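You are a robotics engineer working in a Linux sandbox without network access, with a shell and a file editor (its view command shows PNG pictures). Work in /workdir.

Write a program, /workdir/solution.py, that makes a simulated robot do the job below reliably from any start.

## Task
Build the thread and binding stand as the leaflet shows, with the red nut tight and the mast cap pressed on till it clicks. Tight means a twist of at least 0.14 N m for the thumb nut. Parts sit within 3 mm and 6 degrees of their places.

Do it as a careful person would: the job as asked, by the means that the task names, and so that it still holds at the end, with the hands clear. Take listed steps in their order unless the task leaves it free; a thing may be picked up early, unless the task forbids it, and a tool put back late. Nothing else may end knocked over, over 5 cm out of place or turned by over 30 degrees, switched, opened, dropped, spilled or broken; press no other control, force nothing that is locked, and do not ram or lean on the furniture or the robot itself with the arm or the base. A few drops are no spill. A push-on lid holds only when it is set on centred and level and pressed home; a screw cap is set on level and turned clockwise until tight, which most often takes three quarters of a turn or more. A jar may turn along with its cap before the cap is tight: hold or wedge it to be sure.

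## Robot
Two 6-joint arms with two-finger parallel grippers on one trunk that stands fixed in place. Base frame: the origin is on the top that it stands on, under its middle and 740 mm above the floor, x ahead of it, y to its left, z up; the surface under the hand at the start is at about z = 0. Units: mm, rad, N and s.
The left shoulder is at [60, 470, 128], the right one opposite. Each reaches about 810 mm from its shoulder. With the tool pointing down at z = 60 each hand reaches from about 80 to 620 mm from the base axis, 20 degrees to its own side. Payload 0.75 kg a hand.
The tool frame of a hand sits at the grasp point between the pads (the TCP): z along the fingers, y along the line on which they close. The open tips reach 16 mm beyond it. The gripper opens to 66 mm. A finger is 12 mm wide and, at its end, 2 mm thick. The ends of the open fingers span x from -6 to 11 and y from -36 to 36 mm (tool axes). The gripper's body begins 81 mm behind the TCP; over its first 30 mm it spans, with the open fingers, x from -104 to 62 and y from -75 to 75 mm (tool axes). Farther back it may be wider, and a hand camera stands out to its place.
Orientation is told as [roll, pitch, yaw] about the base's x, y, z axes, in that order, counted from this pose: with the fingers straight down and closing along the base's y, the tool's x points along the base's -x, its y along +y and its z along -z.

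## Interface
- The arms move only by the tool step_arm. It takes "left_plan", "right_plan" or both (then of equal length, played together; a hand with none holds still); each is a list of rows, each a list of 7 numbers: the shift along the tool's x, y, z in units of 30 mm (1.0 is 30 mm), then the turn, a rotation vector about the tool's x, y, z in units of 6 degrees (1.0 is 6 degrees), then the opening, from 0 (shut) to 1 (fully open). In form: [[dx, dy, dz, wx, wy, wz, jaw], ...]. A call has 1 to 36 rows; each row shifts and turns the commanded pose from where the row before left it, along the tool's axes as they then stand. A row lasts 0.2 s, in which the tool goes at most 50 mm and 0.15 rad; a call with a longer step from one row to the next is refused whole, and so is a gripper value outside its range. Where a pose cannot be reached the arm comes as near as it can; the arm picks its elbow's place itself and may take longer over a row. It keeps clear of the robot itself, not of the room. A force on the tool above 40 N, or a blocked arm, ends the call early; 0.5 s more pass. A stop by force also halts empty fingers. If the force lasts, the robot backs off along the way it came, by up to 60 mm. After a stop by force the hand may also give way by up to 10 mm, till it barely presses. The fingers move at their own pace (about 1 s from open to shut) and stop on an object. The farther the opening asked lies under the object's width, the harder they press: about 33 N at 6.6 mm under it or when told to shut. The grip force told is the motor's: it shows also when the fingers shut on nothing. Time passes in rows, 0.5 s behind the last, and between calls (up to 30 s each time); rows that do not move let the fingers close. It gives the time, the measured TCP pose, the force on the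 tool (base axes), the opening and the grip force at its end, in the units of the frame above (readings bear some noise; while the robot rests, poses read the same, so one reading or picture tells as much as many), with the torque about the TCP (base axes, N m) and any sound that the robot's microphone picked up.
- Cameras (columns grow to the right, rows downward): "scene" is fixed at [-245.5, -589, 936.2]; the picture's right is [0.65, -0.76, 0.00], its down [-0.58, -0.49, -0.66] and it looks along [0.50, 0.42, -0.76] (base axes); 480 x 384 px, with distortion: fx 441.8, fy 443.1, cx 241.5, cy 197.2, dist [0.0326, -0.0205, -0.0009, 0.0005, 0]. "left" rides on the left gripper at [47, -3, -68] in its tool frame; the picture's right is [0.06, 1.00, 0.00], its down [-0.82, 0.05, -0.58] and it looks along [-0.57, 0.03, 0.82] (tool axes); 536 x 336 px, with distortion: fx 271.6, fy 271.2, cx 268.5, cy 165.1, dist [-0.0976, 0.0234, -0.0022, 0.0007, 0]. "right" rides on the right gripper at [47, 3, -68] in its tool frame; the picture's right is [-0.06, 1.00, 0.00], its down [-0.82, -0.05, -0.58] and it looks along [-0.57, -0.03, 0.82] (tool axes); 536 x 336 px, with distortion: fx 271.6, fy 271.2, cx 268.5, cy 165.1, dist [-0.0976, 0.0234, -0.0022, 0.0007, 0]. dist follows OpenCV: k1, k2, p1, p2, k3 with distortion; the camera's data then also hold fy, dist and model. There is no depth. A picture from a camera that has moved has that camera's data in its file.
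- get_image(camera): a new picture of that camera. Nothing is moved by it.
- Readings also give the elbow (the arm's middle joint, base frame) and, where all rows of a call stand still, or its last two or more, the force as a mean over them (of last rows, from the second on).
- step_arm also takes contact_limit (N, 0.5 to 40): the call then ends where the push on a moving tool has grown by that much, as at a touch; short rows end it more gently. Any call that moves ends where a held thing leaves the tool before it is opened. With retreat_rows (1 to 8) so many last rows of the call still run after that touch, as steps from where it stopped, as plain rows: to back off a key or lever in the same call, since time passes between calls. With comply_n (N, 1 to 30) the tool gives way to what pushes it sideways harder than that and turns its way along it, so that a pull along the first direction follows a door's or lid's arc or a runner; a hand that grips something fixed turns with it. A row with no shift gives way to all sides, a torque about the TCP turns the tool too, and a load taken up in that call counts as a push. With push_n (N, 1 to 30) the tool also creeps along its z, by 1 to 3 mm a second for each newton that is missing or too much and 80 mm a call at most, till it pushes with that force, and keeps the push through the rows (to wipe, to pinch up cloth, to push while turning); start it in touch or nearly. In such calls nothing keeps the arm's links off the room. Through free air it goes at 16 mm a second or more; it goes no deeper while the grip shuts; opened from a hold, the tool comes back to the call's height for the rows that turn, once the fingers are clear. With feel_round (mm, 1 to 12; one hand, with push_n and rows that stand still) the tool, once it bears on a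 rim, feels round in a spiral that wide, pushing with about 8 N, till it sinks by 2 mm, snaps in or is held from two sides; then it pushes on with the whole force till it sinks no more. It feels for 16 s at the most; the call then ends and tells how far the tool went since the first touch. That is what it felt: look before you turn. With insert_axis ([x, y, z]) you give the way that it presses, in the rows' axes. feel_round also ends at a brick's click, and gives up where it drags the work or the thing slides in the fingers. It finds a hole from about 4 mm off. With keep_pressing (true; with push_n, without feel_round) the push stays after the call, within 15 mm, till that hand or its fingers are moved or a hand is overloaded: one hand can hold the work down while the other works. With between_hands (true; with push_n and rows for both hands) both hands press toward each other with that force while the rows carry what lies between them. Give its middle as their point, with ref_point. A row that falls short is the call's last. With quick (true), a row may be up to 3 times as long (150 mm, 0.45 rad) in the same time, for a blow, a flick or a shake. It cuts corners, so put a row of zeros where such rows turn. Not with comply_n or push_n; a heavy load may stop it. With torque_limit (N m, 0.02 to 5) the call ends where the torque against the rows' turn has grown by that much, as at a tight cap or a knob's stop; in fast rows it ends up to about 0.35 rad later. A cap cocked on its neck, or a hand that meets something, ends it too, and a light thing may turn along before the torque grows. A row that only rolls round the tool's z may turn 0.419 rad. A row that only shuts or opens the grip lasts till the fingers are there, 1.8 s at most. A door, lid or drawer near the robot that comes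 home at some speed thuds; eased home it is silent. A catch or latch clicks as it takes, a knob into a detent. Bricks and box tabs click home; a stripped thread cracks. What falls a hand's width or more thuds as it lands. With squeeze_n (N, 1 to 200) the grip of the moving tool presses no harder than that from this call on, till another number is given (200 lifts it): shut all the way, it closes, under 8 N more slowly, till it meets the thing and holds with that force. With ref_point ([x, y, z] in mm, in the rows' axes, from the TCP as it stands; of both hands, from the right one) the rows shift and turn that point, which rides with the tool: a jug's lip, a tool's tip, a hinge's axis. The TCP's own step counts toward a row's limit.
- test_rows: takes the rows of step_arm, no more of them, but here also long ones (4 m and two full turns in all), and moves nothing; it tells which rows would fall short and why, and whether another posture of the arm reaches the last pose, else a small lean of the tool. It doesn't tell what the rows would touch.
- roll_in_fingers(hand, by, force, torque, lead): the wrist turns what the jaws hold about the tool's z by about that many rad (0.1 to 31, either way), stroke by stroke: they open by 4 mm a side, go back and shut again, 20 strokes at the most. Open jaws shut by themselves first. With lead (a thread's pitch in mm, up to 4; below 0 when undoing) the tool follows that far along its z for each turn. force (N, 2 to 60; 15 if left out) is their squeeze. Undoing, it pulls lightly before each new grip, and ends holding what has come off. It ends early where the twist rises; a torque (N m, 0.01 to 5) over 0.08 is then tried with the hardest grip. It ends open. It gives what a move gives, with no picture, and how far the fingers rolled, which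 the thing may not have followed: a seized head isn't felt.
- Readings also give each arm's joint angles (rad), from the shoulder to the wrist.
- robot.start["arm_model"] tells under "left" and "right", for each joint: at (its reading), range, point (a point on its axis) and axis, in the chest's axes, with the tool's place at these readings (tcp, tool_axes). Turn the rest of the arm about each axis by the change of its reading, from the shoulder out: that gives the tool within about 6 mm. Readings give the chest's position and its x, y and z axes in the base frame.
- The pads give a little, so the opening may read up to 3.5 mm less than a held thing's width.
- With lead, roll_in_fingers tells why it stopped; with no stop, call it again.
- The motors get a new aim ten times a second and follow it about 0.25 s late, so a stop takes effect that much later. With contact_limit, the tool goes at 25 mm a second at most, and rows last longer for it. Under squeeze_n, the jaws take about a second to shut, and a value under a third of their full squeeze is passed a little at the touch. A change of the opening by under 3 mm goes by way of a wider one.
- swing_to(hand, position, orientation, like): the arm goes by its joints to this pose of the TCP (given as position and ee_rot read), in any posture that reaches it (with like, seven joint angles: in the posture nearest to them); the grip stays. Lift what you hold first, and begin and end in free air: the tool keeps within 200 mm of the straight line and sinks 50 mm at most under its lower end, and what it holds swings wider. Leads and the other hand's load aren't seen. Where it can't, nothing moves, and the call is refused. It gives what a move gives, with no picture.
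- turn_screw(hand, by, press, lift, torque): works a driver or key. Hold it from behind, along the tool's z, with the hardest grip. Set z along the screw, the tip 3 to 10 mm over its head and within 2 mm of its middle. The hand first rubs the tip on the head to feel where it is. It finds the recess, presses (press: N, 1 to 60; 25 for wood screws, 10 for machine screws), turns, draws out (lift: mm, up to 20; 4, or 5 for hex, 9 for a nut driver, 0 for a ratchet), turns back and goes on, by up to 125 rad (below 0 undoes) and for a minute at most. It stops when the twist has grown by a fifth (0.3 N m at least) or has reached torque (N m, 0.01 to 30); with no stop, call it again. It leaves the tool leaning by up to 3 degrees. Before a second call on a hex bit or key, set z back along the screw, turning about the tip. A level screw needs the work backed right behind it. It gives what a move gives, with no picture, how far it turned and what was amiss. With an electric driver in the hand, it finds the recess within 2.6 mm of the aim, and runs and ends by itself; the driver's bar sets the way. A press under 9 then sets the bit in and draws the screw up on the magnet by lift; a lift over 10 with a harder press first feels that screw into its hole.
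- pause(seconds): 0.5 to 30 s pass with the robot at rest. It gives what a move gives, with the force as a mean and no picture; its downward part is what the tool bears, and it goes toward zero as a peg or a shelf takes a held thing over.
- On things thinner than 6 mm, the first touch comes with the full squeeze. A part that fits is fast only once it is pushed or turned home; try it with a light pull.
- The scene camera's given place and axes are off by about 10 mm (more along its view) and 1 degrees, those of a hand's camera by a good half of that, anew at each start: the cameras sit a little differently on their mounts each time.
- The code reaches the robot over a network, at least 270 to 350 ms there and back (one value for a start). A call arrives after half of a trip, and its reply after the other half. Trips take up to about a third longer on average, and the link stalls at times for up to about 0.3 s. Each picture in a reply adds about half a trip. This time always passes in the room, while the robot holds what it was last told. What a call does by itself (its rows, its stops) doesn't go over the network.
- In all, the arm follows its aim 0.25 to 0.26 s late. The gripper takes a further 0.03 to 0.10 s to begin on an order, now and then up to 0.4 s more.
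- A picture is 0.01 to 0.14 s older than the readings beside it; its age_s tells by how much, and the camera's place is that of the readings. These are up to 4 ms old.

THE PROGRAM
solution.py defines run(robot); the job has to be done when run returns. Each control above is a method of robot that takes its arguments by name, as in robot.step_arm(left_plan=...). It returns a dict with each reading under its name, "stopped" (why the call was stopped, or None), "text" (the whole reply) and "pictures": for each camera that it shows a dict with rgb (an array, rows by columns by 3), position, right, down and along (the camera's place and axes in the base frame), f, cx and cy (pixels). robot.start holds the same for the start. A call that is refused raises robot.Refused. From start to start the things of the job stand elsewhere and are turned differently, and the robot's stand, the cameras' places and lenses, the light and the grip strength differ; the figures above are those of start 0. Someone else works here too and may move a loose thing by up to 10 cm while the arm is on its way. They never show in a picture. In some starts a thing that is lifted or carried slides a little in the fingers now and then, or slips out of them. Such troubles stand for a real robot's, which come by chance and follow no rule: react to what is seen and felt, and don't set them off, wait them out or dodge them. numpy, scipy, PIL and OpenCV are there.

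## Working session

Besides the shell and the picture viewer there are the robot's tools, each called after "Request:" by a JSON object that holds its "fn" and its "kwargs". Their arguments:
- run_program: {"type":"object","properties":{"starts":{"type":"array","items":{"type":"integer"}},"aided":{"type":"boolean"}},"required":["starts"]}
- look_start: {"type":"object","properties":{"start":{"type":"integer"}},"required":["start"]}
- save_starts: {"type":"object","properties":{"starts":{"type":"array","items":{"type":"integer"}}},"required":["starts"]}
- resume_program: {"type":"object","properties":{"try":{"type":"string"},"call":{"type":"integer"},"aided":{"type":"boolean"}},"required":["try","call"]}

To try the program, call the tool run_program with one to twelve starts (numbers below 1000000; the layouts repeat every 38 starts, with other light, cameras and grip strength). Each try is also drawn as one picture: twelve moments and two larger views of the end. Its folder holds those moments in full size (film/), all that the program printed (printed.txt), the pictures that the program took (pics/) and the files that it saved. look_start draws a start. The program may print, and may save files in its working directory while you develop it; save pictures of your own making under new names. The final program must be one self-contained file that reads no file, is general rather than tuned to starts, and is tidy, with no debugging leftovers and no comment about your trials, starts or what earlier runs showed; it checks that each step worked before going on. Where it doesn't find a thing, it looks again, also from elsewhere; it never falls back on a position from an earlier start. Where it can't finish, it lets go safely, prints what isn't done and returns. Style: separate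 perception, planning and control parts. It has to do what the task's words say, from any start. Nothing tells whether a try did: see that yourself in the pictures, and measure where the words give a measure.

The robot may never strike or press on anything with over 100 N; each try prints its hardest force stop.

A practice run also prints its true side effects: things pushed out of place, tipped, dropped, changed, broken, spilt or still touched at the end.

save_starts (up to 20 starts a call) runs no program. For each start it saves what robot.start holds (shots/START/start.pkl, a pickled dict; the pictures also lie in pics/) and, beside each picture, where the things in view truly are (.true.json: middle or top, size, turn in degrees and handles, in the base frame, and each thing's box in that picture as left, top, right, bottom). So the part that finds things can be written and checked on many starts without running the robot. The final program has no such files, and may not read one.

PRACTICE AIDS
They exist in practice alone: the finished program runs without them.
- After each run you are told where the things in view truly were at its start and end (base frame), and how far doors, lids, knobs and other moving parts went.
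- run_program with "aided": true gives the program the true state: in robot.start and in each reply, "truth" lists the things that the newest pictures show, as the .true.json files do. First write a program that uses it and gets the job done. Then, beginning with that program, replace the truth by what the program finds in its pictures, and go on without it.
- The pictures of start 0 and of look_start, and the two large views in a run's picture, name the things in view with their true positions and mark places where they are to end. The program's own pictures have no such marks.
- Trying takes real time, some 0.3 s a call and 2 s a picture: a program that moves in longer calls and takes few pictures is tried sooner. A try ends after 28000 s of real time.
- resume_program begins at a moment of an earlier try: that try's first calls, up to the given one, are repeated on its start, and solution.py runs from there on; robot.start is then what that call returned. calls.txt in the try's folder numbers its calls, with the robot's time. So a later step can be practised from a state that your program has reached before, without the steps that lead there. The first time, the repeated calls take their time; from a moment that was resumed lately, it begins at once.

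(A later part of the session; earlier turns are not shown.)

View /workdir/v/a.png

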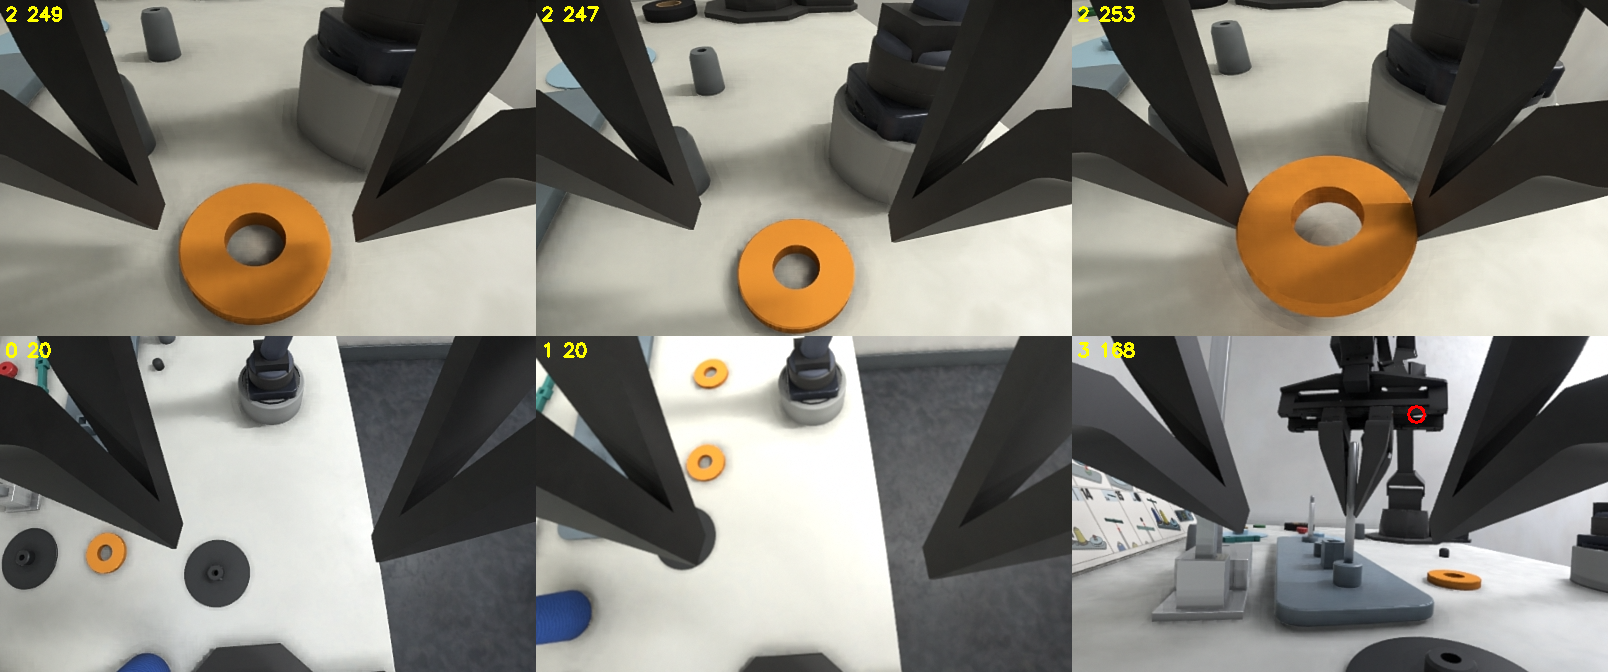

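```bash
cd /workdir && ls && wc -l src/*.py dev/*.py exp/*.py && cat mk.sh tr.sh && cat exp/e7.py dev/wrap.py
```

```text
__pycache__
a1.txt
base.py
cam0.py
dev
exp
mk.sh
mont.py
pics
runs
shots
solution.py
src
start0
t.py
t2.py
tab.py
tr.sh
v
   163 src/10_basics.py
   262 src/20_shapes.py
   218 src/30_camera.py
   172 src/35_world.py
   359 src/38_scene.py
   105 src/50_space.py
   156 src/55_grips.py
    40 src/58_views.py
   164 src/70_control.py
    54 src/80_survey.py
   224 src/85_skills.py
   111 src/90_job.py
    10 dev/c.py
   129 dev/ed.py
   116 dev/geo.py
    36 dev/kin.py
    47 dev/lib.py
    10 dev/m.py
    38 dev/wrap.py
     8 exp/e1.py
    13 exp/e2.py
     6 exp/e3.py
    15 exp/e4.py
     6 exp/e5.py
     6 exp/e6.py
     7 exp/e7.py
    38 exp/mini.py
    17 exp/small.py
    12 exp/survey.py
    28 exp/tools.py
  2570 total
#!/bin/bash
# mk.sh experiment until [run checkpoint]: builds solution.py for development
cd /workdir; cat src/[0-9]*.py dev/wrap.py exp/tools.py exp/$1.py > solution.py
echo "UNTIL=$2" >> solution.py
if [ -n "$3" ]; then echo "RESUME=('$3','$4')" >> solution.py; grep "CHECKPOINT $4 " runs/$3/trace.txt; else echo "RESUME=None" >> solution.py; fi
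python -m py_compile solution.py
#!/bin/bash
# tr.sh run : short trace
grep -v '   move\|   look\|^[0-9]* lined\|CHECKP' /workdir/runs/$1/trace.txt | cut -c1-${2:-230} | awk '{k=$0; sub(/^[0-9]+ /,"",k); if(k!=p) print; p=k}'
def run(robot):
    robot=Rec(robot)
    if RESUME: job=restore(*RESUME)
    else:
        job=Job(robot); survey(job.world,list(job.hands.values())); checkpoint(job,'0')
    while job.done<UNTIL:
        note('=====',job.done,STEPS[job.done].kind); job.carry_out(STEPS[job.done]); job.done+=1; checkpoint(job,str(job.done))


# ---- development wrapper: logs calls, saves checkpoints, resumes ----
import pickle, sys, time, types, traceback
np.set_printoptions(precision=2, suppress=True, linewidth=200)
class _Un(pickle.Unpickler):
    def find_class(s, m, n): return globals()[n] if m == 'sol' else super().find_class(m, n)
    def persistent_load(s, k): return _REC[0] if k == 'robot' else SHAPES[k]
class _Pk(pickle.Pickler):
    def persistent_id(s, o):
        if isinstance(o, Rec): return 'robot'
        if isinstance(o, Shape): return next((k for k, v in SHAPES.items() if v is o), None)
_REC = [None]
class Rec:
    def __init__(s, robot, n=0):
        s.r, s.n, s.start, s.Refused = robot, n, robot.start, robot.Refused; _REC[0] = s
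        s.f = open('calls.pkl', 'wb'); s.t = open('trace.txt', 'w'); s.put('start', {}, robot.start)
    def put(s, name, kw, r):
        pickle.dump((s.n, name, kw, r), s.f); s.f.flush()
    def __getattr__(s, name):
        def call(**kw):
            s.n += 1
            try: r = getattr(s.r, name)(**kw)
            except s.Refused as e: s.put(name, kw, {'refused': str(e)}); note('REFUSED', name, e); raise
            s.put(name, kw, r); return r
        return call
def note(*a):
    r = _REC[0]; print(r.n, *[round(float(x), 3) if isinstance(x, (float, np.floating)) else x for x in a], file=r.t, flush=True)
def checkpoint(job, name):
    m = sys.modules.setdefault('sol', types.ModuleType('sol'))
    for k, v in list(globals().items()):
        if isinstance(v, type) and v.__module__ in (globals().get('__name__'), 'builtins', 'sol') and k[0] != '_' and v.__qualname__ == k:
            v.__module__ = 'sol'; setattr(m, k, v)
    _Pk(open('ck_%s.pkl' % name, 'wb')).dump((_REC[0].n, job)); note('CHECKPOINT', name, 'cpu', time.process_time())
def restore(run, name):
    n, job = _Un(open('/workdir/runs/%s/ck_%s.pkl' % (run, name), 'rb')).load()
    if _REC[0]: _REC[0].n = n
    return job
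```

```bash
cd /workdir && cat src/10_basics.py src/20_shapes.py
```

```text
import math
from collections import namedtuple
from contextlib import suppress
from copy import copy

import cv2
import numpy as np
from scipy.sparse.csgraph import dijkstra
from scipy.spatial.distance import cdist
from scipy.spatial.transform import Rotation

# ======================================================================================
# Geometry and kinematics (mm and rad; poses are 4 x 4 matrices in the base frame)
# ======================================================================================

UP = np.array([0.0, 0.0, 1.0])
TOOL_DOWN = np.diag([-1.0, 1.0, -1.0])


def turn(vector):
    return cv2.Rodrigues(np.asarray(vector, float))[0]


def turn_vector(rotation):
    return Rotation.from_matrix(rotation).as_rotvec()


def about(axis, angle):
    """Rotation matrices about a coordinate axis (0, 1 or 2) for any array of angles."""
    angle = np.asarray(angle, float)
    i, j = (axis + 1) % 3, (axis + 2) % 3
    out = np.zeros(angle.shape + (3, 3))
    out[..., axis, axis] = 1
    out[..., i, i] = out[..., j, j] = np.cos(angle)
    out[..., j, i] = np.sin(angle)
    out[..., i, j] = -out[..., j, i]
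    return out


def pose(position=(0, 0, 0), rotation=np.eye(3)):
    position = np.asarray(position, float)
    out = np.zeros(np.broadcast_shapes(position.shape[:-1], rotation.shape[:-2]) + (4, 4))
    out[..., :3, :3], out[..., :3, 3], out[..., 3, 3] = rotation, position, 1
    return out


def inverse(frame):
    return np.linalg.inv(frame)


def shifted(frame, shift):
    out = frame.copy()
    out[..., :3, 3] += shift
    return out


def to_world(frame, points):
    return np.asarray(points, float) @ frame[:3, :3].T + frame[:3, 3]


def to_local(frame, points):
    return (points - frame[:3, 3]) @ frame[:3, :3]


def skew(v):
    return np.array([[0, -v[2], v[1]], [v[2], 0, -v[0]], [-v[1], v[0], 0]])


def norm(vectors):
    return np.linalg.norm(vectors, axis=-1)


def wrap(angle, period=2 * np.pi):
    return (angle + period / 2) % period - period / 2


def yaw_of(frame):
    return math.atan2(frame[1, 0] - frame[0, 1], frame[0, 0] + frame[1, 1])


def tilt_of(frame):
    return math.acos(np.clip(frame[2, 2], -1, 1))


def tool_rotation(heading, lean=0.0):
    """Fingers down and closing across the heading; a positive lean points them forward."""
    return about(2, heading) @ about(1, -np.asarray(lean)) @ TOOL_DOWN


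def blend(start, end, steps):
    """Poses along the straight line from start (left out) to end."""
    share = np.arange(1, steps + 1)[:, None] / steps
    vector = turn_vector(start[:3, :3].T @ end[:3, :3])
    return pose(start[:3, 3] + share * (end[:3, 3] - start[:3, 3]),
                start[:3, :3] @ Rotation.from_rotvec(share * vector).as_matrix())


def gap_between(start, end):
    """Distance and angle between two poses."""
    return norm(end[:3, 3] - start[:3, 3]), norm(turn_vector(start[:3, :3].T @ end[:3, :3]))


UPPER_ARM = np.array([59.55, 0.0, 300.0])
FOREARM = 300.0
HAND = 199.75
JOINT_LOW = np.array([-3.0, -1.75, 0.33, -2.9, 0.22, -2.95])
JOINT_HIGH = np.array([3.0, 1.17, 3.0, 2.9, 2.12, 2.95])
JOINT_AXES = (2, 1, 1, 2, 1, 2)


def link_frames(shoulder, joints):
    """Poses of the six links and of the TCP, for one posture or many."""
    joints = np.asarray(joints, float)
    offsets = (shoulder, (0, 0, 0), UPPER_ARM, (0, 0, FOREARM), (0, 0, 0), (0, 0, 0))
    frames = [np.eye(4)]
    for i, axis in enumerate(JOINT_AXES):
        frames.append(frames[-1] @ pose(offsets[i], about(axis, joints[..., i])))
    frames.append(frames[-1] @ pose((0, 0, HAND)))
    return np.stack(frames[1:], axis=-3)


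def forward(shoulder, joints):
    return link_frames(shoulder, joints)[..., 6, :, :]


def solve_joints(shoulder, tool):
    """Elbow-up joint angles for one tool pose or many; NaN where the arm is too short."""
    wrist = tool[..., :3, 3] - HAND * tool[..., :3, 2] - shoulder
    waist = np.arctan2(wrist[..., 1], wrist[..., 0])
    upper, crank = norm(UPPER_ARM), math.atan2(UPPER_ARM[0], UPPER_ARM[2])
    cosine = (norm(wrist) ** 2 - upper ** 2 - FOREARM ** 2) / (2 * upper * FOREARM)
    bend = np.arccos(np.where(np.abs(cosine) <= 1, cosine, np.nan))
    lift = (np.arctan2(norm(wrist[..., :2]), wrist[..., 2]) - crank
            - np.arctan2(FOREARM * np.sin(bend), upper + FOREARM * np.cos(bend)))
    rest = np.swapaxes(about(2, waist) @ about(1, lift + bend + crank), -1, -2) @ tool[..., :3, :3]
    return np.stack([waist, lift, bend + crank, np.arctan2(rest[..., 1, 2], rest[..., 0, 2]),
                     np.arccos(np.clip(rest[..., 2, 2], -1, 1)),
                     np.arctan2(rest[..., 2, 1], -rest[..., 2, 0])], axis=-1)


def joint_room(joints):
    """How far postures stay inside the joint ranges; below zero outside or out of reach."""
    return np.nan_to_num(np.minimum(joints - JOINT_LOW, JOINT_HIGH - joints), nan=-1).min(axis=-1)


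def joint_twists(frames):
    """Twist (shift of the origin, turn) of everything behind each joint, per rad: 6 x 6."""
    axes = np.array([frames[i, :3, axis] for i, axis in enumerate(JOINT_AXES)])
    return np.hstack([np.cross(frames[:6, :3, 3], axes), axes]).T


LINK_MASSES = ((1, 0.8, (42, 0, 214)), (2, 0.32, (0, 0, 105)), (3, 0.41, (0, 0, -50)),
               (4, 0.12, (0, 0, 45)), (5, 0.65, (-12, 0, 85)))


def gravity_torques(frames):
    """Torque of the arm's weight on each joint, in N m."""
    twists = joint_twists(frames)
    torques = np.zeros(6)
    for link, mass, centre in LINK_MASSES:
        rise = twists[2] + np.cross(twists[3:].T, to_world(frames[link], centre))[:, 2]
        torques[:link + 1] -= 9.81e-3 * mass * rise[:link + 1]
    return torques


# ======================================================================================
# Shapes of the parts (origin: middle of the underside, z up)
# ======================================================================================

RIM, FLANK, LINE = range(3)


class Shape:
    """Edges that a camera can see, and the solid rounds and boxes that hide things."""

    def __init__(self):
        self.edges, self.styles, self.rounds, self.boxes = [], [], [], []

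    def edge(self, style, start, end, arc=(0, 2 * np.pi), faint=False):
        """start and end are (x, y, z, radius); a faint edge shows only in silhouette."""
        self.edges.append([*start, *end])
        self.styles.append([style, *arc, faint])
        return self

    def rim(self, z, radius, x=0, y=0, **options):
        return self.edge(RIM, (x, y, z, radius), (x, y, z, radius), **options)

    def line(self, start, end, faint=False):
        return self.edge(LINE, (*start, 0), (*end, 0), faint=faint)

    def lathe(self, *profile, x=0, y=0, sharp=(), plain=()):
        """A turned body from (z, radius) points; sharp rims always show, plain ones never."""
        for i, (z, radius) in enumerate(profile):
            if i not in plain:
                self.rim(z, radius, x, y, faint=i not in sharp)
        for (z0, r0), (z1, r1) in zip(profile, profile[1:]):
            self.rounds.append([x, y, z0, r0, z1, r1])
            self.edge(FLANK, (x, y, z0, r0), (x, y, z1, r1))
        return self

    def puck(self, height, radius, bevel):
        return self.lathe((0, radius - bevel), (bevel, radius), (height - bevel, radius),
                          (height, radius - bevel))

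    def frame(self, z, half_x, half_y, x=0, y=0):
        corners = [(x + i * half_x, y + j * half_y, z) for i, j in ((-1, -1), (1, -1), (1, 1), (-1, 1))]
        for start, end in zip(corners, corners[1:] + corners[:1]):
            self.line(start, end)
        return self

    def box(self, z0, z1, half_x, half_y, x=0, y=0, foot=True):
        self.boxes.append([x - half_x, y - half_y, z0, x + half_x, y + half_y, z1])
        for z in (z1, z0)[:1 + foot]:
            self.frame(z, half_x, half_y, x, y)
        for i in (-half_x, half_x):
            for j in (-half_y, half_y):
                self.line((x + i, y + j, z0), (x + i, y + j, z1))
        return self

    def done(self):
        self.edges, self.styles = np.array(self.edges, float), np.array(self.styles, float)
        self.rounds = np.array(self.rounds, float).reshape(-1, 6)
        self.boxes = np.array(self.boxes, float).reshape(-1, 6)
        angles = np.linspace(0, 2 * np.pi, 24, endpoint=False)
        ring = np.c_[np.cos(angles), np.sin(angles), 0 * angles]
        self.hulls = [np.vstack([ring * r0 + (x, y, z0), ring * r1 + (x, y, z1)])
                      for x, y, z0, r0, z1, r1 in self.rounds]
        self.hulls += [np.array([(x, y, z) for x in box[0::3] for y in box[1::3] for z in box[2::3]])
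                       for box in self.boxes]
        points = np.vstack(self.hulls + [self.edges[:, :3], self.edges[:, 4:7]])
        self.low, self.high = points.min(axis=0), points.max(axis=0)
        self.centre = (self.low + self.high) / 2
        self.radius = norm(points - self.centre).max()
        return self

    def hides(self, points, eye, margin=0.12, span=(0.0, 1.0)):
        """Which points have a solid, shrunk by the margin, on their way to the eye."""
        way = eye - points
        way = np.where(np.abs(way) < 1e-9, 1e-9, way)
        x, y, z0, r0, z1, r1 = self.rounds.T[:, :, None]
        ends = np.stack([z0 + margin - points[:, 2], z1 - margin - points[:, 2]]) / way[:, 2]
        first, last = np.maximum(ends.min(axis=0), span[0]), np.minimum(ends.max(axis=0), span[1])
        slope = (r1 - r0) / (z1 - z0)
        dx, dy, radius = points[:, 0] - x, points[:, 1] - y, r0 - margin + slope * (points[:, 2] - z0)
        a = way[:, 0] ** 2 + way[:, 1] ** 2 - (slope * way[:, 2]) ** 2
        b = dx * way[:, 0] + dy * way[:, 1] - radius * slope * way[:, 2]
        c = dx ** 2 + dy ** 2 - radius ** 2
        nearest = np.clip(-b / np.where(np.abs(a) < 1e-9, 1e-9, a), first, last)
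        depth = np.minimum.reduce([a * t * t + 2 * b * t + c for t in (first, last, nearest)])
        ends = np.stack([self.boxes[:, None, :3] + margin - points,
                         self.boxes[:, None, 3:] - margin - points]) / way
        return (((depth < 0) & (first < last)).any(axis=0)
                | (np.maximum(ends.min(axis=0).max(axis=2), span[0])
                   < np.minimum(ends.max(axis=0).min(axis=2), span[1])).any(axis=0))

    def distance(self, points):
        """How far each point lies outside the solids."""
        x, y, z0, r0, z1, r1 = self.rounds.T[:, :, None]
        level = np.clip(points[:, 2], z0, z1)
        outside = np.hypot(points[:, 0] - x, points[:, 1] - y) - r0 - (r1 - r0) * (level - z0) / (z1 - z0)
        beyond = points - np.clip(points, self.boxes[:, None, :3], self.boxes[:, None, 3:])
        return np.vstack([np.hypot(np.maximum(outside, 0), points[:, 2] - level), norm(beyond)]).min(axis=0)

    def outline(self, eye, pitch):
        """Edge points seen from the eye, about pitch rad apart, and their directions."""
        samples = [np.zeros((0, 3))]
        for i, (edge, (style, first, last, _)) in enumerate(zip(self.edges, self.styles)):
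            sight = eye - (edge[:3] + edge[4:7]) / 2
            distance = math.sqrt(sight @ sight)
            if style == RIM:
                count = int(np.clip(edge[3] * (last - first) / distance / pitch, 4, 120))
                angles = first + (np.arange(count) + 0.5) / count * (last - first)
                samples.append(np.c_[np.full(count, i), np.zeros(count), angles])
                continue
            along = edge[4:7] - edge[:3]
            length = math.sqrt(max(along @ along - (along @ sight / distance) ** 2, 0))
            count = int(min(length / distance / pitch, 80))
            angles = [0.0]
            if style == FLANK:
                sight = eye - edge[:3]
                cosine = (edge[3] + (edge[7] - edge[3]) / along[2] * sight[2]) / (norm(sight[:2]) + 1e-9)
                angles = [math.atan2(sight[1], sight[0]) + side * math.acos(cosine)
                          for side in (-1, 1) if abs(cosine) < 0.95]
            for angle in angles if count > 1 else ():
                samples.append(np.c_[np.full(count - 1, i), np.arange(1, count) / count, np.full(count - 1, angle)])
        index, share, angle = np.vstack(samples).T
        edges, styles = self.edges[index.astype(int)], self.styles[index.astype(int)]

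        def point(share, angle):
            middle = edges[:, :4] + share[:, None] * (edges[:, 4:] - edges[:, :4])
            return middle[:, :3] + middle[:, 3:] * np.c_[np.cos(angle), np.sin(angle), 0 * angle]

        points, on_rim = point(share, angle), styles[:, 0] == RIM
        directions = point(share + 1e-3 * ~on_rim, angle + 1e-3 * on_rim) - points
        shown = ~self.hides(points, eye) & ~((styles[:, 3] > 0) & self.hides(points, eye, span=(-1.0, 0.0)))
        return points[shown], directions[shown] / norm(directions[shown])[:, None]


OUTER_PIN_Y, MAST_Y, INNER_PIN_Y, STUD_Y = 144.7, 82.7, 20.7, -122.4
BASE_TOP, PIN_SOCKET_TOP, MAST_SOCKET_TOP, BOSS_TOP, SHAFT_TOP, STUD_TOP = 15.0, 32.5, 43.0, 24.0, 85.0, 97.0
MAST_SHOULDER, MAST_LENGTH, PIN_LENGTH, RACK_FLOOR = 226.0, 246.0, 100.0, 6.0
RACK_PIN_YS = (-48.0, -96.0)
LEAFLET_LEAN = 0.545


def base_shape():
    shape, half_x, half_y = Shape(), 37.4, 177.2
    for z0, z1, radius in ((3.9, 14, 20.2), (14, BASE_TOP, 19.4)):
        shape.boxes += [[-half_x - radius, -half_y, z0, half_x + radius, half_y, z1],
                        [-half_x, -half_y - radius, z0, half_x, half_y + radius, z1]]
        shape.rounds += [[i * half_x, j * half_y, z0, radius, z1, radius] for i in (-1, 1) for j in (-1, 1)]
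    for z, radius in ((3.9, 20.2), (14, 20.2), (BASE_TOP, 19.4)):
        for k, (i, j) in enumerate(((1, 1), (-1, 1), (-1, -1), (1, -1))):
            shape.rim(z, radius, i * half_x, j * half_y, arc=(k * np.pi / 2, (k + 1) * np.pi / 2), faint=True)
        for i in (-1, 1):
            shape.line((i * (half_x + radius), -half_y, z), (i * (half_x + radius), half_y, z), faint=True)
            shape.line((-half_x, i * (half_y + radius), z), (half_x, i * (half_y + radius), z), faint=True)
    for y in (OUTER_PIN_Y, INNER_PIN_Y):
        shape.lathe((BASE_TOP, 11.8), (PIN_SOCKET_TOP, 11.8), y=y, plain=[0], sharp=[1])
        shape.rim(PIN_SOCKET_TOP, 4.1, y=y)
    shape.box(BASE_TOP, MAST_SOCKET_TOP, 10.9, 10.9, y=MAST_Y).frame(MAST_SOCKET_TOP, 6.4, 6.4, y=MAST_Y)
    for z0, z1, radius in ((BASE_TOP, BOSS_TOP, 14.8), (BOSS_TOP, SHAFT_TOP, 5), (SHAFT_TOP, STUD_TOP, 4)):
        shape.lathe((z0, radius), (z1, radius), y=STUD_Y, plain=[0], sharp=[1])
    return shape


def guide_shape():
    shape = Shape().box(0, 12, 9.8, 9.8).frame(12, 4.4, 4.4)
    shape.boxes.append([-4.7, -62.1, 0, 4.7, 62.1, 12])
    for side in (-1, 1):
        shape.lathe((0, 8.5), (12, 8.5), y=side * 62.1, sharp=[0]).rim(12, 4.2, y=side * 62.1)
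        for x in (-4.7, 4.7):
            for z in (0, 12):
                shape.line((x, side * 9.8, z), (x, side * 55, z), faint=True)
    return shape


def cone_shape():
    shape = Shape().lathe((10, 34), (102, 24.6), (108, 16), sharp=[0], plain=[2])
    return shape.lathe((108, 12), (120, 12), sharp=[0, 1]).rim(120, 9)


SHAPES = {kind: shape.done() for kind, shape in {
    "base": base_shape(),
    "rack": Shape().box(0, 31.4, 28.2, 45.9, y=-69.8).box(RACK_FLOOR, 38.4, 14.7, 14.7),
    "leaflet": Shape().box(0, 297, 1.5, 210, x=1.5),
    "arm foot": Shape().lathe((0, 110), (20, 110)).lathe((20, 62), (130, 62)).box(0, 60, 60, 45, x=-140),
    "post": Shape().lathe((0, 52), (70, 52), (130, 30)),
    "pin": Shape().lathe((0, 3.2), (0.8, 4), (PIN_LENGTH - 0.8, 4), (PIN_LENGTH, 3.2)),
    "plate": Shape().puck(2.9, 46, 0.3).lathe((2.9, 10.9), (15, 10.9), sharp=[0, 1]).rim(15, 4.25),
    "foam": Shape().puck(9, 28.9, 0.6).rim(9, 11.7),
    "holder": Shape().lathe((0, 15.3), (35, 13.1), (41, 11), sharp=[0, 2]).rim(41, 4.3),
    "blue cone": cone_shape(),
    "yellow cone": cone_shape(),
    "felt": Shape().puck(8, 20, 0.9).rim(8, 5.3),
    "disc": Shape().puck(3.9, 65, 0.3).lathe((3.9, 17.9), (15, 17.9), plain=[0], sharp=[1]).rim(15, 5.2),
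    "roll": Shape().puck(22, 48, 1.3).rim(22, 22.6).rim(22, 19.5),
    "collar": Shape().puck(12, 12, 0.9).rim(12, 5.3),
    "nut": Shape().lathe((0, 15.8), (14.8, 15.8), sharp=[0, 1]).rim(14.8, 3.9),
    "mast": Shape().box(0, MAST_SHOULDER, 6, 6).box(MAST_SHOULDER, MAST_LENGTH, 4, 4, foot=False),
    "guide": guide_shape(),
    "cap": Shape().lathe((0, 8.8), (11.6, 8.8), (14.7, 7.4), sharp=[0]),
}.items()}

# A finger, from the middle of the closed jaws (tool axes): the edges that the hand's camera
# sees, and the corners of its blade and root.
FINGER_EDGES = np.array([[(8.5, 1.15, 15.15), (16.1, 18.35, -23.3)], [(9.0, 0, 14.4), (-1.1, -0.1, 14.3)],
                         [(-0.7, -0.25, 16.0), (-18.3, 4.7, -32.5)]])
FINGER_HULLS = ([(9, 0, 15.5), (8.5, 1.3, 15.5), (-1, -0.2, 15.5), (20.5, 28, -45), (20, 5, -45),
                 (-30, 7.5, -62), (-30, 36, -62)],
                [(x, y, z) for x, z in ((19, -40), (26, -47), (26, -60), (-25, -62)) for y in (6.5, 42)])
FULL_OPENING = 66.0
PAD = np.array([4.0, 0.0, 15.5])        # middle of the fingertips' ends, in the tool frame


def finger_places(points, opening):
    """The points of both fingers at an opening."""
    return [(np.asarray(points, float) + (0, opening / 2, 0)) * (1, side, 1) for side in (-1, 1)]


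def jaws_shape(opening):
    shape = Shape()
    for start, end in np.vstack(finger_places(FINGER_EDGES, opening)):
        shape.line(start + 0.1 * (end - start), end - 0.1 * (end - start))
    return shape.done()


# Slices of a finger (z, x from, x to, y from, y to, balls) and balls (x, y, z, radius), in tool axes
FINGER_SLICES = ((13.5, -1.5, 9.5, 0, 3, 3), (8, -3.5, 10.5, 0.7, 5, 3), (1, -6, 12, 1.4, 8, 3),
                 (-9, -10, 13.5, 2.4, 12.5, 3), (-21, -14, 16, 3.6, 17.5, 3), (-36, -20, 19, 5, 24, 3),
                 (-54, -28, 26, 6, 38, 2), (-72, -28, 26, 6, 42, 2))
HAND_BALLS = np.array([(x, y, -98, 18) for x in (-14, 14) for y in (-36, -12, 12, 36)]
                      + [(0, 0, -130, 36), (0, 0, -165, 34), (0, 0, -200, 38), (48, 0, -80, 20),
                         (-48, 0, -112, 22), (-82, -7, -105, 23), (-82, 7, -105, 23)], float)
ARM_BALLS = ([(1, 0, 0, z, 50) for z in (60, 150, 240)] + [(2, 0, 0, z, 42) for z in range(0, 300, 50)])


def finger_balls(opening):
    balls = np.array([(x, (y0 + y1 + opening) / 2, z, (y1 - y0) / 2) for z, x0, x1, y0, y1, count in FINGER_SLICES
                      for x in np.linspace(x0 + (y1 - y0) / 2, x1 - (y1 - y0) / 2, count)])
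    return np.vstack([balls, balls * (1, -1, 1, 1)])


def arm_balls(frames, tool_balls):
    """Centres (postures, balls, 3) and radii of the balls that stand for an arm."""
    links = np.array([ball[0] for ball in ARM_BALLS] + [6] * len(tool_balls))
    balls = np.vstack([np.array(ARM_BALLS, float)[:, 1:], tool_balls])
    frames = frames.reshape(-1, 7, 4, 4)[:, links]
    return np.einsum("knij,nj->kni", frames[..., :3, :3], balls[:, :3]) + frames[..., :3, 3], balls[:, 3]


class Balls:
    """An arm as something that hides things."""

    def __init__(self, centres, radii):
        self.centres, self.radii = centres, radii
        self.centre = centres.mean(axis=0)
        self.radius = (norm(centres - self.centre) + radii).max()

    def hides(self, points, eye, margin=0.0):
        way, offsets = points - eye, self.centres - eye
        lengths = (way * way).sum(axis=1)[:, None]
        along = way @ offsets.T
        share = np.clip(along / lengths, 0, 1)
        return ((offsets ** 2).sum(axis=1) - 2 * share * along + share ** 2 * lengths < (self.radii - 3 * margin) ** 2).any(axis=1)
```

```bash
cd /workdir && cat src/30_camera.py src/35_world.py
```

```text
# ======================================================================================
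# Perception 1: pictures, and fitting a shape's edges to them
# ======================================================================================

def grown(mask, pixels):
    return cv2.dilate(mask, cv2.getStructuringElement(cv2.MORPH_ELLIPSE, (2 * pixels + 1,) * 2))


class Picture:
    """A picture with its lens. `pose` is the camera's best known pose, `told` the robot's own figure."""

    def __init__(self, camera, data, opening=0.0, other_arm=None):
        self.camera, self.opening, self.other_arm, self.fits = camera, opening, other_arm, []
        self.focal = np.array([data["f"], data.get("fy", data["f"])])
        self.middle = np.array([data["cx"], data["cy"]])
        self.lens = np.array(data.get("dist", np.zeros(5)), float)
        axes = Rotation.from_matrix(np.array([data["right"], data["down"], data["along"]], float).T)
        self.told = self.pose = self.tool = pose(data["position"], axes.as_matrix())
        image = cv2.GaussianBlur(np.asarray(data["rgb"], np.float32), (0, 0), 0.6)
        self.size = np.array(image.shape[1::-1])
        bright = image.reshape(-1, 3)[::7]
        bright = bright[bright.min(axis=1) >= np.percentile(bright.min(axis=1), 70)]
        self.analyse(image * (200 / np.maximum(np.median(bright, axis=0), 60)))

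    def analyse(self, image):
        self.image, self.blocked = image, np.zeros(image.shape[:2], np.uint8)
        red, green, blue = np.log(image + 8).transpose(2, 0, 1)
        self.shades = np.stack([red - green, blue - green, np.log((image.mean(axis=2) + 8) / 208)], axis=-1)
        smooth = cv2.GaussianBlur(image, (0, 0), 0.9)
        across, down = (cv2.Sobel(smooth, -1, i, 1 - i) / 8 for i in (1, 0))
        self.structure = np.stack([(a * b).mean(axis=2) for a, b in
                                   ((across, across), (across, down), (down, down))], axis=-1)

    @property
    def eye(self):
        return self.pose[:3, 3]

    def pixels(self, local):
        depth = np.maximum(local[..., 2], 5)
        x, y = np.clip(local[..., 0] / depth, -1.6, 1.6), np.clip(local[..., 1] / depth, -1.2, 1.2)
        k1, k2, p1, p2, k3 = self.lens
        r2 = x * x + y * y
        gain = 1 + r2 * (k1 + r2 * (k2 + r2 * k3))
        return self.middle + self.focal * np.stack([x * gain + 2 * p1 * x * y + p2 * (r2 + 2 * x * x),
                                                    y * gain + p1 * (r2 + 2 * y * y) + 2 * p2 * x * y], axis=-1)

    def project(self, points):
        return self.pixels(to_local(self.pose, points))

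    def slopes(self, points):
        """Pixels, and their change per mm along the base axes: (n, 2) and (n, 2, 3)."""
        pixels = self.project(points)
        return pixels, np.stack([(self.project(points + 0.01 * axis) - pixels) * 100 for axis in np.eye(3)], axis=-1)

    def at_height(self, pixels, z):
        """Where the pixels' rays meet a level plane; NaN for rays that do not."""
        matrix = np.array([[self.focal[0], 0, self.middle[0]], [0, self.focal[1], self.middle[1]], [0, 0, 1]])
        flat = cv2.undistortPoints(np.array(pixels, float).reshape(-1, 1, 2), matrix, self.lens)[:, 0]
        rays = np.c_[flat, np.ones(len(flat))] @ self.pose[:3, :3].T
        reach = (z - self.eye[2]) / np.where(np.abs(rays[:, 2]) < 1e-6, np.nan, rays[:, 2])
        return self.eye + rays * np.where(reach > 0, reach, np.nan)[:, None]

    def shows(self, points, masked=True, border=4):
        local = to_local(self.pose, points)
        pixels = self.pixels(local)
        inside = ((pixels >= border) & (pixels <= self.size - 1 - border)).all(axis=-1) & (local[..., 2] > 25)
        spots = np.rint(pixels * inside[..., None]).astype(int)
        return inside & (self.blocked[spots[..., 1], spots[..., 0]] * masked == 0)

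    def spans_gap(self, points, directions):
        """Which edge points run across the gap between the fingers, where these cannot hide them."""
        local = to_local(self.tool, points)
        return ((np.abs(local[:, 1]) < self.opening / 2 + 1) & (local[:, 2] < PAD[2])
                & (np.abs(directions @ self.tool[:3, 1]) > 0.4))

    def silhouette(self, hulls, frame):
        mask = np.zeros_like(self.blocked)
        for hull in hulls:
            local = to_local(self.pose, to_world(frame, hull))
            if local[:, 2].max() > 10:
                corners = np.rint(self.pixels(local) * 8).astype(np.int32)
                cv2.fillConvexPoly(mask, cv2.convexHull(corners), 1, shift=3)
        return mask

    def block_fingers(self, tool, margin):
        self.tool = tool
        hulls = [hull for corners in FINGER_HULLS for hull in finger_places(corners, self.opening)]
        shares = np.linspace(0, 1, 8)[:, None, None, None]
        hulls = [(hull[:, None] * shares + hull * (1 - shares)).reshape(-1, 3) for hull in hulls]
        self.blocked |= grown(self.silhouette(hulls, tool), margin)

    def arm_silhouette(self):
        mask = np.zeros_like(self.blocked)
        local = to_local(self.pose, self.other_arm.centres)
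        for centre, pixel, radius in zip(local, self.pixels(local), self.other_arm.radii):
            if centre[2] > radius:
                cv2.circle(mask, np.rint(pixel).astype(int).tolist(), int(1.25 * (radius + 2) * self.focal[0] / centre[2]), 1, -1)
        return mask

    def edge_quality(self, pixels, normals, masked):
        """How well the picture has an edge across each normal; clutter counts as nothing."""
        spots = np.clip(np.rint(pixels).astype(int), 0, self.size - 1)
        xx, xy, yy = np.moveaxis(self.structure[spots[..., 1], spots[..., 0]], -1, 0)
        across = normals[..., 0] ** 2 * xx + 2 * normals[..., 0] * normals[..., 1] * xy + normals[..., 1] ** 2 * yy
        excess = np.sqrt(np.maximum(across, 0)) - 1.5 * np.sqrt(np.maximum(xx + yy - across, 0))
        return np.tanh(excess / 5) * (self.blocked[spots[..., 1], spots[..., 0]] * masked == 0)

    def nearest_edges(self, pixels, normals, reach):
        """Offset along each normal to the best edge within reach, and its contrast per pixel."""
        steps = np.arange(-reach - 1, reach + 1.01, 0.5)
        profile = 0
        for side in (-0.8, 0, 0.8):
            spots = (pixels + side * normals[:, ::-1] * (1, -1))[:, None] + steps[:, None] * normals[:, None]
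            profile = profile + cv2.remap(self.image, spots.astype(np.float32), None, cv2.INTER_CUBIC,
                                          borderMode=cv2.BORDER_REPLICATE) / 3
        slope, steps = norm(profile[:, 2:] - profile[:, :-2]) / math.sqrt(3), steps[1:-1]
        peaks = (slope[:, 1:-1] >= slope[:, :-2]) & (slope[:, 1:-1] > slope[:, 2:])
        merit = peaks * np.sqrt(slope[:, 1:-1]) * np.exp(-0.5 * (steps[1:-1] / (0.6 * reach)) ** 2)
        rows, best = np.arange(len(pixels)), merit.argmax(axis=1) + 1
        before, peak, after = (slope[rows, best + i] for i in (-1, 0, 1))
        offsets = steps[best] + 0.25 * (before - after) / np.minimum(before - 2 * peak + after, -1e-6)
        found = merit.max(axis=1) > 0
        return np.where(found, offsets, 0), np.where(found, peak, 0)


class Fit:
    """Fits a shape to a picture's edges. `spread` is the covariance of its pose relative to the camera
    (shift of its origin, then turn, in base axes); `blockers` are (shape, pose) that may hide it."""

    def __init__(self, picture, shape, frame, spread, blockers=()):
        self.picture, self.shape, self.start, self.spread = picture, shape, frame, spread
        self.blockers = [(solid, where) for solid, where in blockers if self.may_hide(solid, where)]
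        self.blockers.append((picture.other_arm, np.eye(4)))
        self.change = np.zeros(6)
        self.support, self.match, self.surprise = 0.0, 0.0, 0.0
        self.trace()

    @property
    def frame(self):
        return pose(self.start[:3, 3] + self.change[:3], turn(self.change[3:]) @ self.start[:3, :3])

    def may_hide(self, solid, where):
        sights = [to_world(frame, shape.centre) - self.picture.eye
                  for shape, frame in ((self.shape, self.start), (solid, where))]
        near, far = norm(sights[0]), norm(sights[1])
        apart = math.acos(np.clip(sights[0] @ sights[1] / near / far, -1, 1))
        return apart < 1.5 * (self.shape.radius / near + solid.radius / far) + 0.05

    def trace(self):
        """Works out which edge points should show."""
        picture, frame = self.picture, self.frame
        eye = to_local(frame, picture.eye)
        local, directions = self.shape.outline(eye, min(2.5 / picture.focal[0], 0.2 * self.shape.radius / norm(eye)))
        points = to_world(frame, local)
        between = picture.spans_gap(points, directions @ frame[:3, :3].T)
        keep = picture.shows(points, ~between)
        for solid, where in self.blockers:
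            keep[keep] = ~solid.hides(to_local(where, points[keep]), to_local(where, picture.eye), margin=-0.5)
        self.share = keep.sum() / max(len(keep), 1)
        self.local, self.directions, self.between = local[keep], directions[keep], between[keep]

    def linearise(self):
        """Pixels and normals of the edge points, and each pixel's change with the pose: (n, 2, 6)."""
        frame = self.frame
        points = to_world(frame, self.local)
        pixels, slopes = self.picture.slopes(points)
        tangents = np.einsum("nij,nj->ni", slopes, self.directions @ frame[:3, :3].T)
        normals = tangents[:, ::-1] * (-1, 1) / (norm(tangents)[:, None] + 1e-9)
        return pixels, normals, np.concatenate([slopes, np.cross((points - frame[:3, 3])[:, None], slopes)], axis=-1)

    def seek(self):
        """Moves the outline in its three least certain ways to where it meets the edges best."""
        stride = max(1, len(self.local) // 120)
        pixels, normals, rates, masked = (values[::stride] for values in (*self.linearise(), ~self.between))
        variances, axes = np.linalg.eigh(self.spread)
        root = axes * np.sqrt(np.maximum(variances, 0))
        rows = np.einsum("ni,nij->nj", normals, rates)
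        ways = root @ np.linalg.svd(rows @ root, full_matrices=False)[2][:3].T
        swings = np.percentile(np.abs(rows @ ways), 95, axis=0) + 1e-6
        reach = np.minimum(3.5 * swings, 50)
        if reach.max() < 2.5:
            return
        step = 1.3
        while np.prod(2 * (reach // step) + 1) > 12000:
            step *= 1.15
        grid = np.stack(np.meshgrid(*(np.arange(-count, count + 1) * step / swing
                                      for count, swing in zip(reach // step, swings))), axis=-1).reshape(-1, 3)
        grid = grid[norm(grid) < 3.7]
        moved = pixels + (grid @ (rates @ ways).reshape(-1, 3).T).reshape(len(grid), -1, 2)
        merit = self.picture.edge_quality(moved, normals, masked).mean(axis=1) - 0.012 * norm(grid) ** 2
        self.change = self.change + ways @ grid[merit.argmax()]
        self.trace()

    def refine(self, reaches=(3, 2, 1.5)):
        """Gauss-Newton on the nearest edges. Leaves the measurement as `weight` and `pull`."""
        for reach in reaches:
            if len(self.local) < 10:
                return False
            pixels, normals, _ = self.linearise()
            offsets, contrast = self.picture.nearest_edges(pixels, normals, reach)
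            targets = pixels + offsets[:, None] * normals
            trust = np.clip((contrast - 1.5) / 10, 0, 1) * 3 / reach ** 2
            for _ in range(3):
                pixels, _, rates = self.linearise()
                misses = ((targets - pixels) * normals).sum(axis=1)
                rows = np.einsum("ni,nij->nj", normals, rates)
                weights = trust / (1 + (misses / (0.35 * reach)) ** 2)
                self.weight = rows.T @ (rows * weights[:, None])
                self.pull = rows.T @ (weights * (misses + rows @ self.change))
                self.change = self.spread @ np.linalg.solve(np.eye(6) + self.weight @ self.spread, self.pull)
            if reach > 2:
                self.trace()
        self.support = float(np.mean((np.abs(misses) < 0.9) & (contrast > 2.5)))
        self.match = float(np.mean(np.exp(-(misses / 0.8) ** 2) * np.tanh(contrast / 5)))
        self.surprise = float(self.change @ np.linalg.solve(self.spread + 1e-9 * np.eye(6), self.change))
        return True


# ======================================================================================
# Perception 2: one Kalman filter for the arms' reading errors and the poses of all things
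# ======================================================================================

SHOULDERS = {"left": np.array([60.0, 470.0, 128.0]), "right": np.array([60.0, -470.0, 128.0])}
OTHER = {"left": "right", "right": "left"}


def tool_reading(reply, side):
    return pose(reply[side + "_position"], Rotation.from_euler("xyz", reply[side + "_ee_rot"]).as_matrix() @ TOOL_DOWN)


def twist_at(point):
    """Carries a twist from the base's origin to a point."""
    return np.block([[np.eye(3), -skew(point)], [np.zeros((3, 3)), np.eye(3)]])


class Filter:
    def __init__(self):
        self.mean, self.spread = np.zeros(0), np.zeros((0, 0))

    def add(self, deviations):
        part = slice(len(self.mean), len(self.mean) + len(deviations))
        self.mean = np.pad(self.mean, (0, len(deviations)))
        self.spread = np.pad(self.spread, (0, len(deviations)))
        self.forget(part, deviations)
        return part

    def forget(self, part, deviations):
        self.spread[part, :] = self.spread[:, part] = 0
        self.loosen(part, deviations)

    def loosen(self, part, deviations):
        self.spread[part, part] += np.diag(np.square(deviations))

    def fade(self, part, kept, deviations):
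        """Lets states drift back toward zero with the given standing deviations."""
        self.mean[part] *= kept
        self.spread[part, :] *= kept[:, None]
        self.spread[:, part] *= kept
        self.loosen(part, deviations * np.sqrt(1 - kept ** 2))

    def measure(self, rates, weight, pull):
        """Takes in a measurement in information form; rates tell how the states change it."""
        cross = self.spread @ rates.T
        gain = cross @ np.linalg.inv(np.eye(len(weight)) + weight @ rates @ cross)
        self.mean = self.mean + gain @ pull
        self.spread = self.spread - gain @ weight @ cross.T
        self.spread = (self.spread + self.spread.T) / 2


class Body:
    """Something with a pose that hangs, with six error states, on a parent (None: the table)."""

    def __init__(self, states, parent, local, deviations):
        self.states, self.part = states, states.add(deviations)
        self.parent, self.anchor = parent, local

    def hang(self, parent, local, deviations):
        self.parent, self.anchor = parent, local
        self.states.mean[self.part] = 0
        self.states.forget(self.part, deviations)

    def pass_to(self, parent, deviations):
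        """Changes the parent where the body stands, and keeps what is known about it."""
        where, rates = self.pose, self.rates()
        self.parent, self.anchor = parent, (where if parent is None else inverse(parent.pose) @ where)
        self.states.mean[self.part] = 0
        change = np.eye(len(self.states.mean))
        change[self.part] = np.linalg.solve(self.rates()[:, self.part], rates - (parent.rates() if parent else 0))
        self.states.spread = change @ self.states.spread @ change.T
        self.states.loosen(self.part, deviations)

    def shake(self, frame, deviations):
        """Allows that the body has moved by so much along and about the axes of a frame."""
        twists = twist_at(-frame[:3, 3]) @ np.kron(np.eye(2), frame[:3, :3]) * deviations
        errors = np.linalg.solve(self.rates()[:, self.part], twists)
        self.states.spread[self.part, self.part] += errors @ errors.T

    def move_to(self, frame):
        """Puts the body at a pose and leaves the doubt about it as it is."""
        self.anchor = inverse(self.parent.pose) @ frame if self.parent else frame
        self.states.mean[self.part] = 0

    @property
    def local(self):
        error = self.states.mean[self.part]
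        return self.anchor @ pose(error[:3], turn(error[3:]))

    @property
    def pose(self):
        return self.parent.pose @ self.local if self.parent else self.local

    @property
    def position(self):
        return self.pose[:3, 3]

    def rates(self):
        """Twist of the body per unit of each state."""
        rates = self.parent.rates() if self.parent else np.zeros((6, len(self.states.mean)))
        where = self.pose
        axes = where[:3, :3] @ turn(-self.states.mean[self.part][3:])
        rates[:, self.part] = twist_at(-where[:3, 3]) @ np.kron(np.eye(2), axes)
        return rates


class ArmModel:
    """Where an arm truly is: its readings plus joint offsets, flex under weight, play and a shifted foot."""

    OFFSETS = np.array([0.012, 0.008, 0.007, 0.04, 0.03, 0.045])
    FLEX = np.array([1e-4, 0.0015, 0.002, 0.005, 0.004, 0.004])
    PLAY = np.array([0.0012, 0.0012, 0.0018, 0.004, 0.004, 0.004])

    def __init__(self, states, side, reply):
        self.states, self.side = states, side
        self.offsets, self.flex, self.play = (states.add(d) for d in (self.OFFSETS, self.FLEX, self.PLAY))
        self.foot = states.add([6, 4, 3])
        states.mean[self.flex][4] = -0.005
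        self.reading = solve_joints(SHOULDERS[side], tool_reading(reply, side))
        self.load = self.torques(self.reading)
        self.cache = (None, None)
        self.mount = inverse(tool_reading(reply, side)) @ Picture(side, reply["pictures"][side]).told
        self.camera = Body(states, self, self.mount, [4, 4.5, 7.5, 0.008, 0.008, 0.007])
        self.opening = reply[side + "_opening"]

    def torques(self, joints):
        return gravity_torques(link_frames(SHOULDERS[self.side], joints))

    def read(self, tool):
        joints = solve_joints(SHOULDERS[self.side], tool)
        if np.isfinite(joints).all():
            moved = np.abs(joints - self.reading)
            self.states.fade(self.play, np.exp(-moved / 0.3 - moved.max() / 1.5), self.PLAY)
            self.reading, self.load = joints, self.torques(joints)

    def errors(self, load):
        mean = self.states.mean
        return mean[self.offsets] + mean[self.play] + mean[self.flex] * load

    @property
    def joints(self):
        return self.reading + self.errors(self.load)

    @property
    def shoulder(self):
        return SHOULDERS[self.side] + self.states.mean[self.foot]

    @property
    def frames(self):
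        shoulder, joints = self.shoulder, self.joints
        key = (*shoulder, *joints)
        if key != self.cache[0]:
            self.cache = (key, link_frames(shoulder, joints))
        return self.cache[1]

    @property
    def pose(self):
        return self.frames[6]

    def rates(self):
        rates, twists = np.zeros((6, len(self.states.mean))), joint_twists(self.frames)
        rates[:, self.offsets] = rates[:, self.play] = twists
        rates[:, self.flex] = twists * self.load
        rates[:3, self.foot] = np.eye(3)
        return rates

    def balls(self, postures=None):
        frames = self.frames if postures is None else link_frames(self.shoulder, np.nan_to_num(postures))
        centres, radii = arm_balls(frames, np.vstack([HAND_BALLS, finger_balls(self.opening)]))
        return Balls(centres.reshape(-1, 3), np.tile(radii, len(centres)))
```

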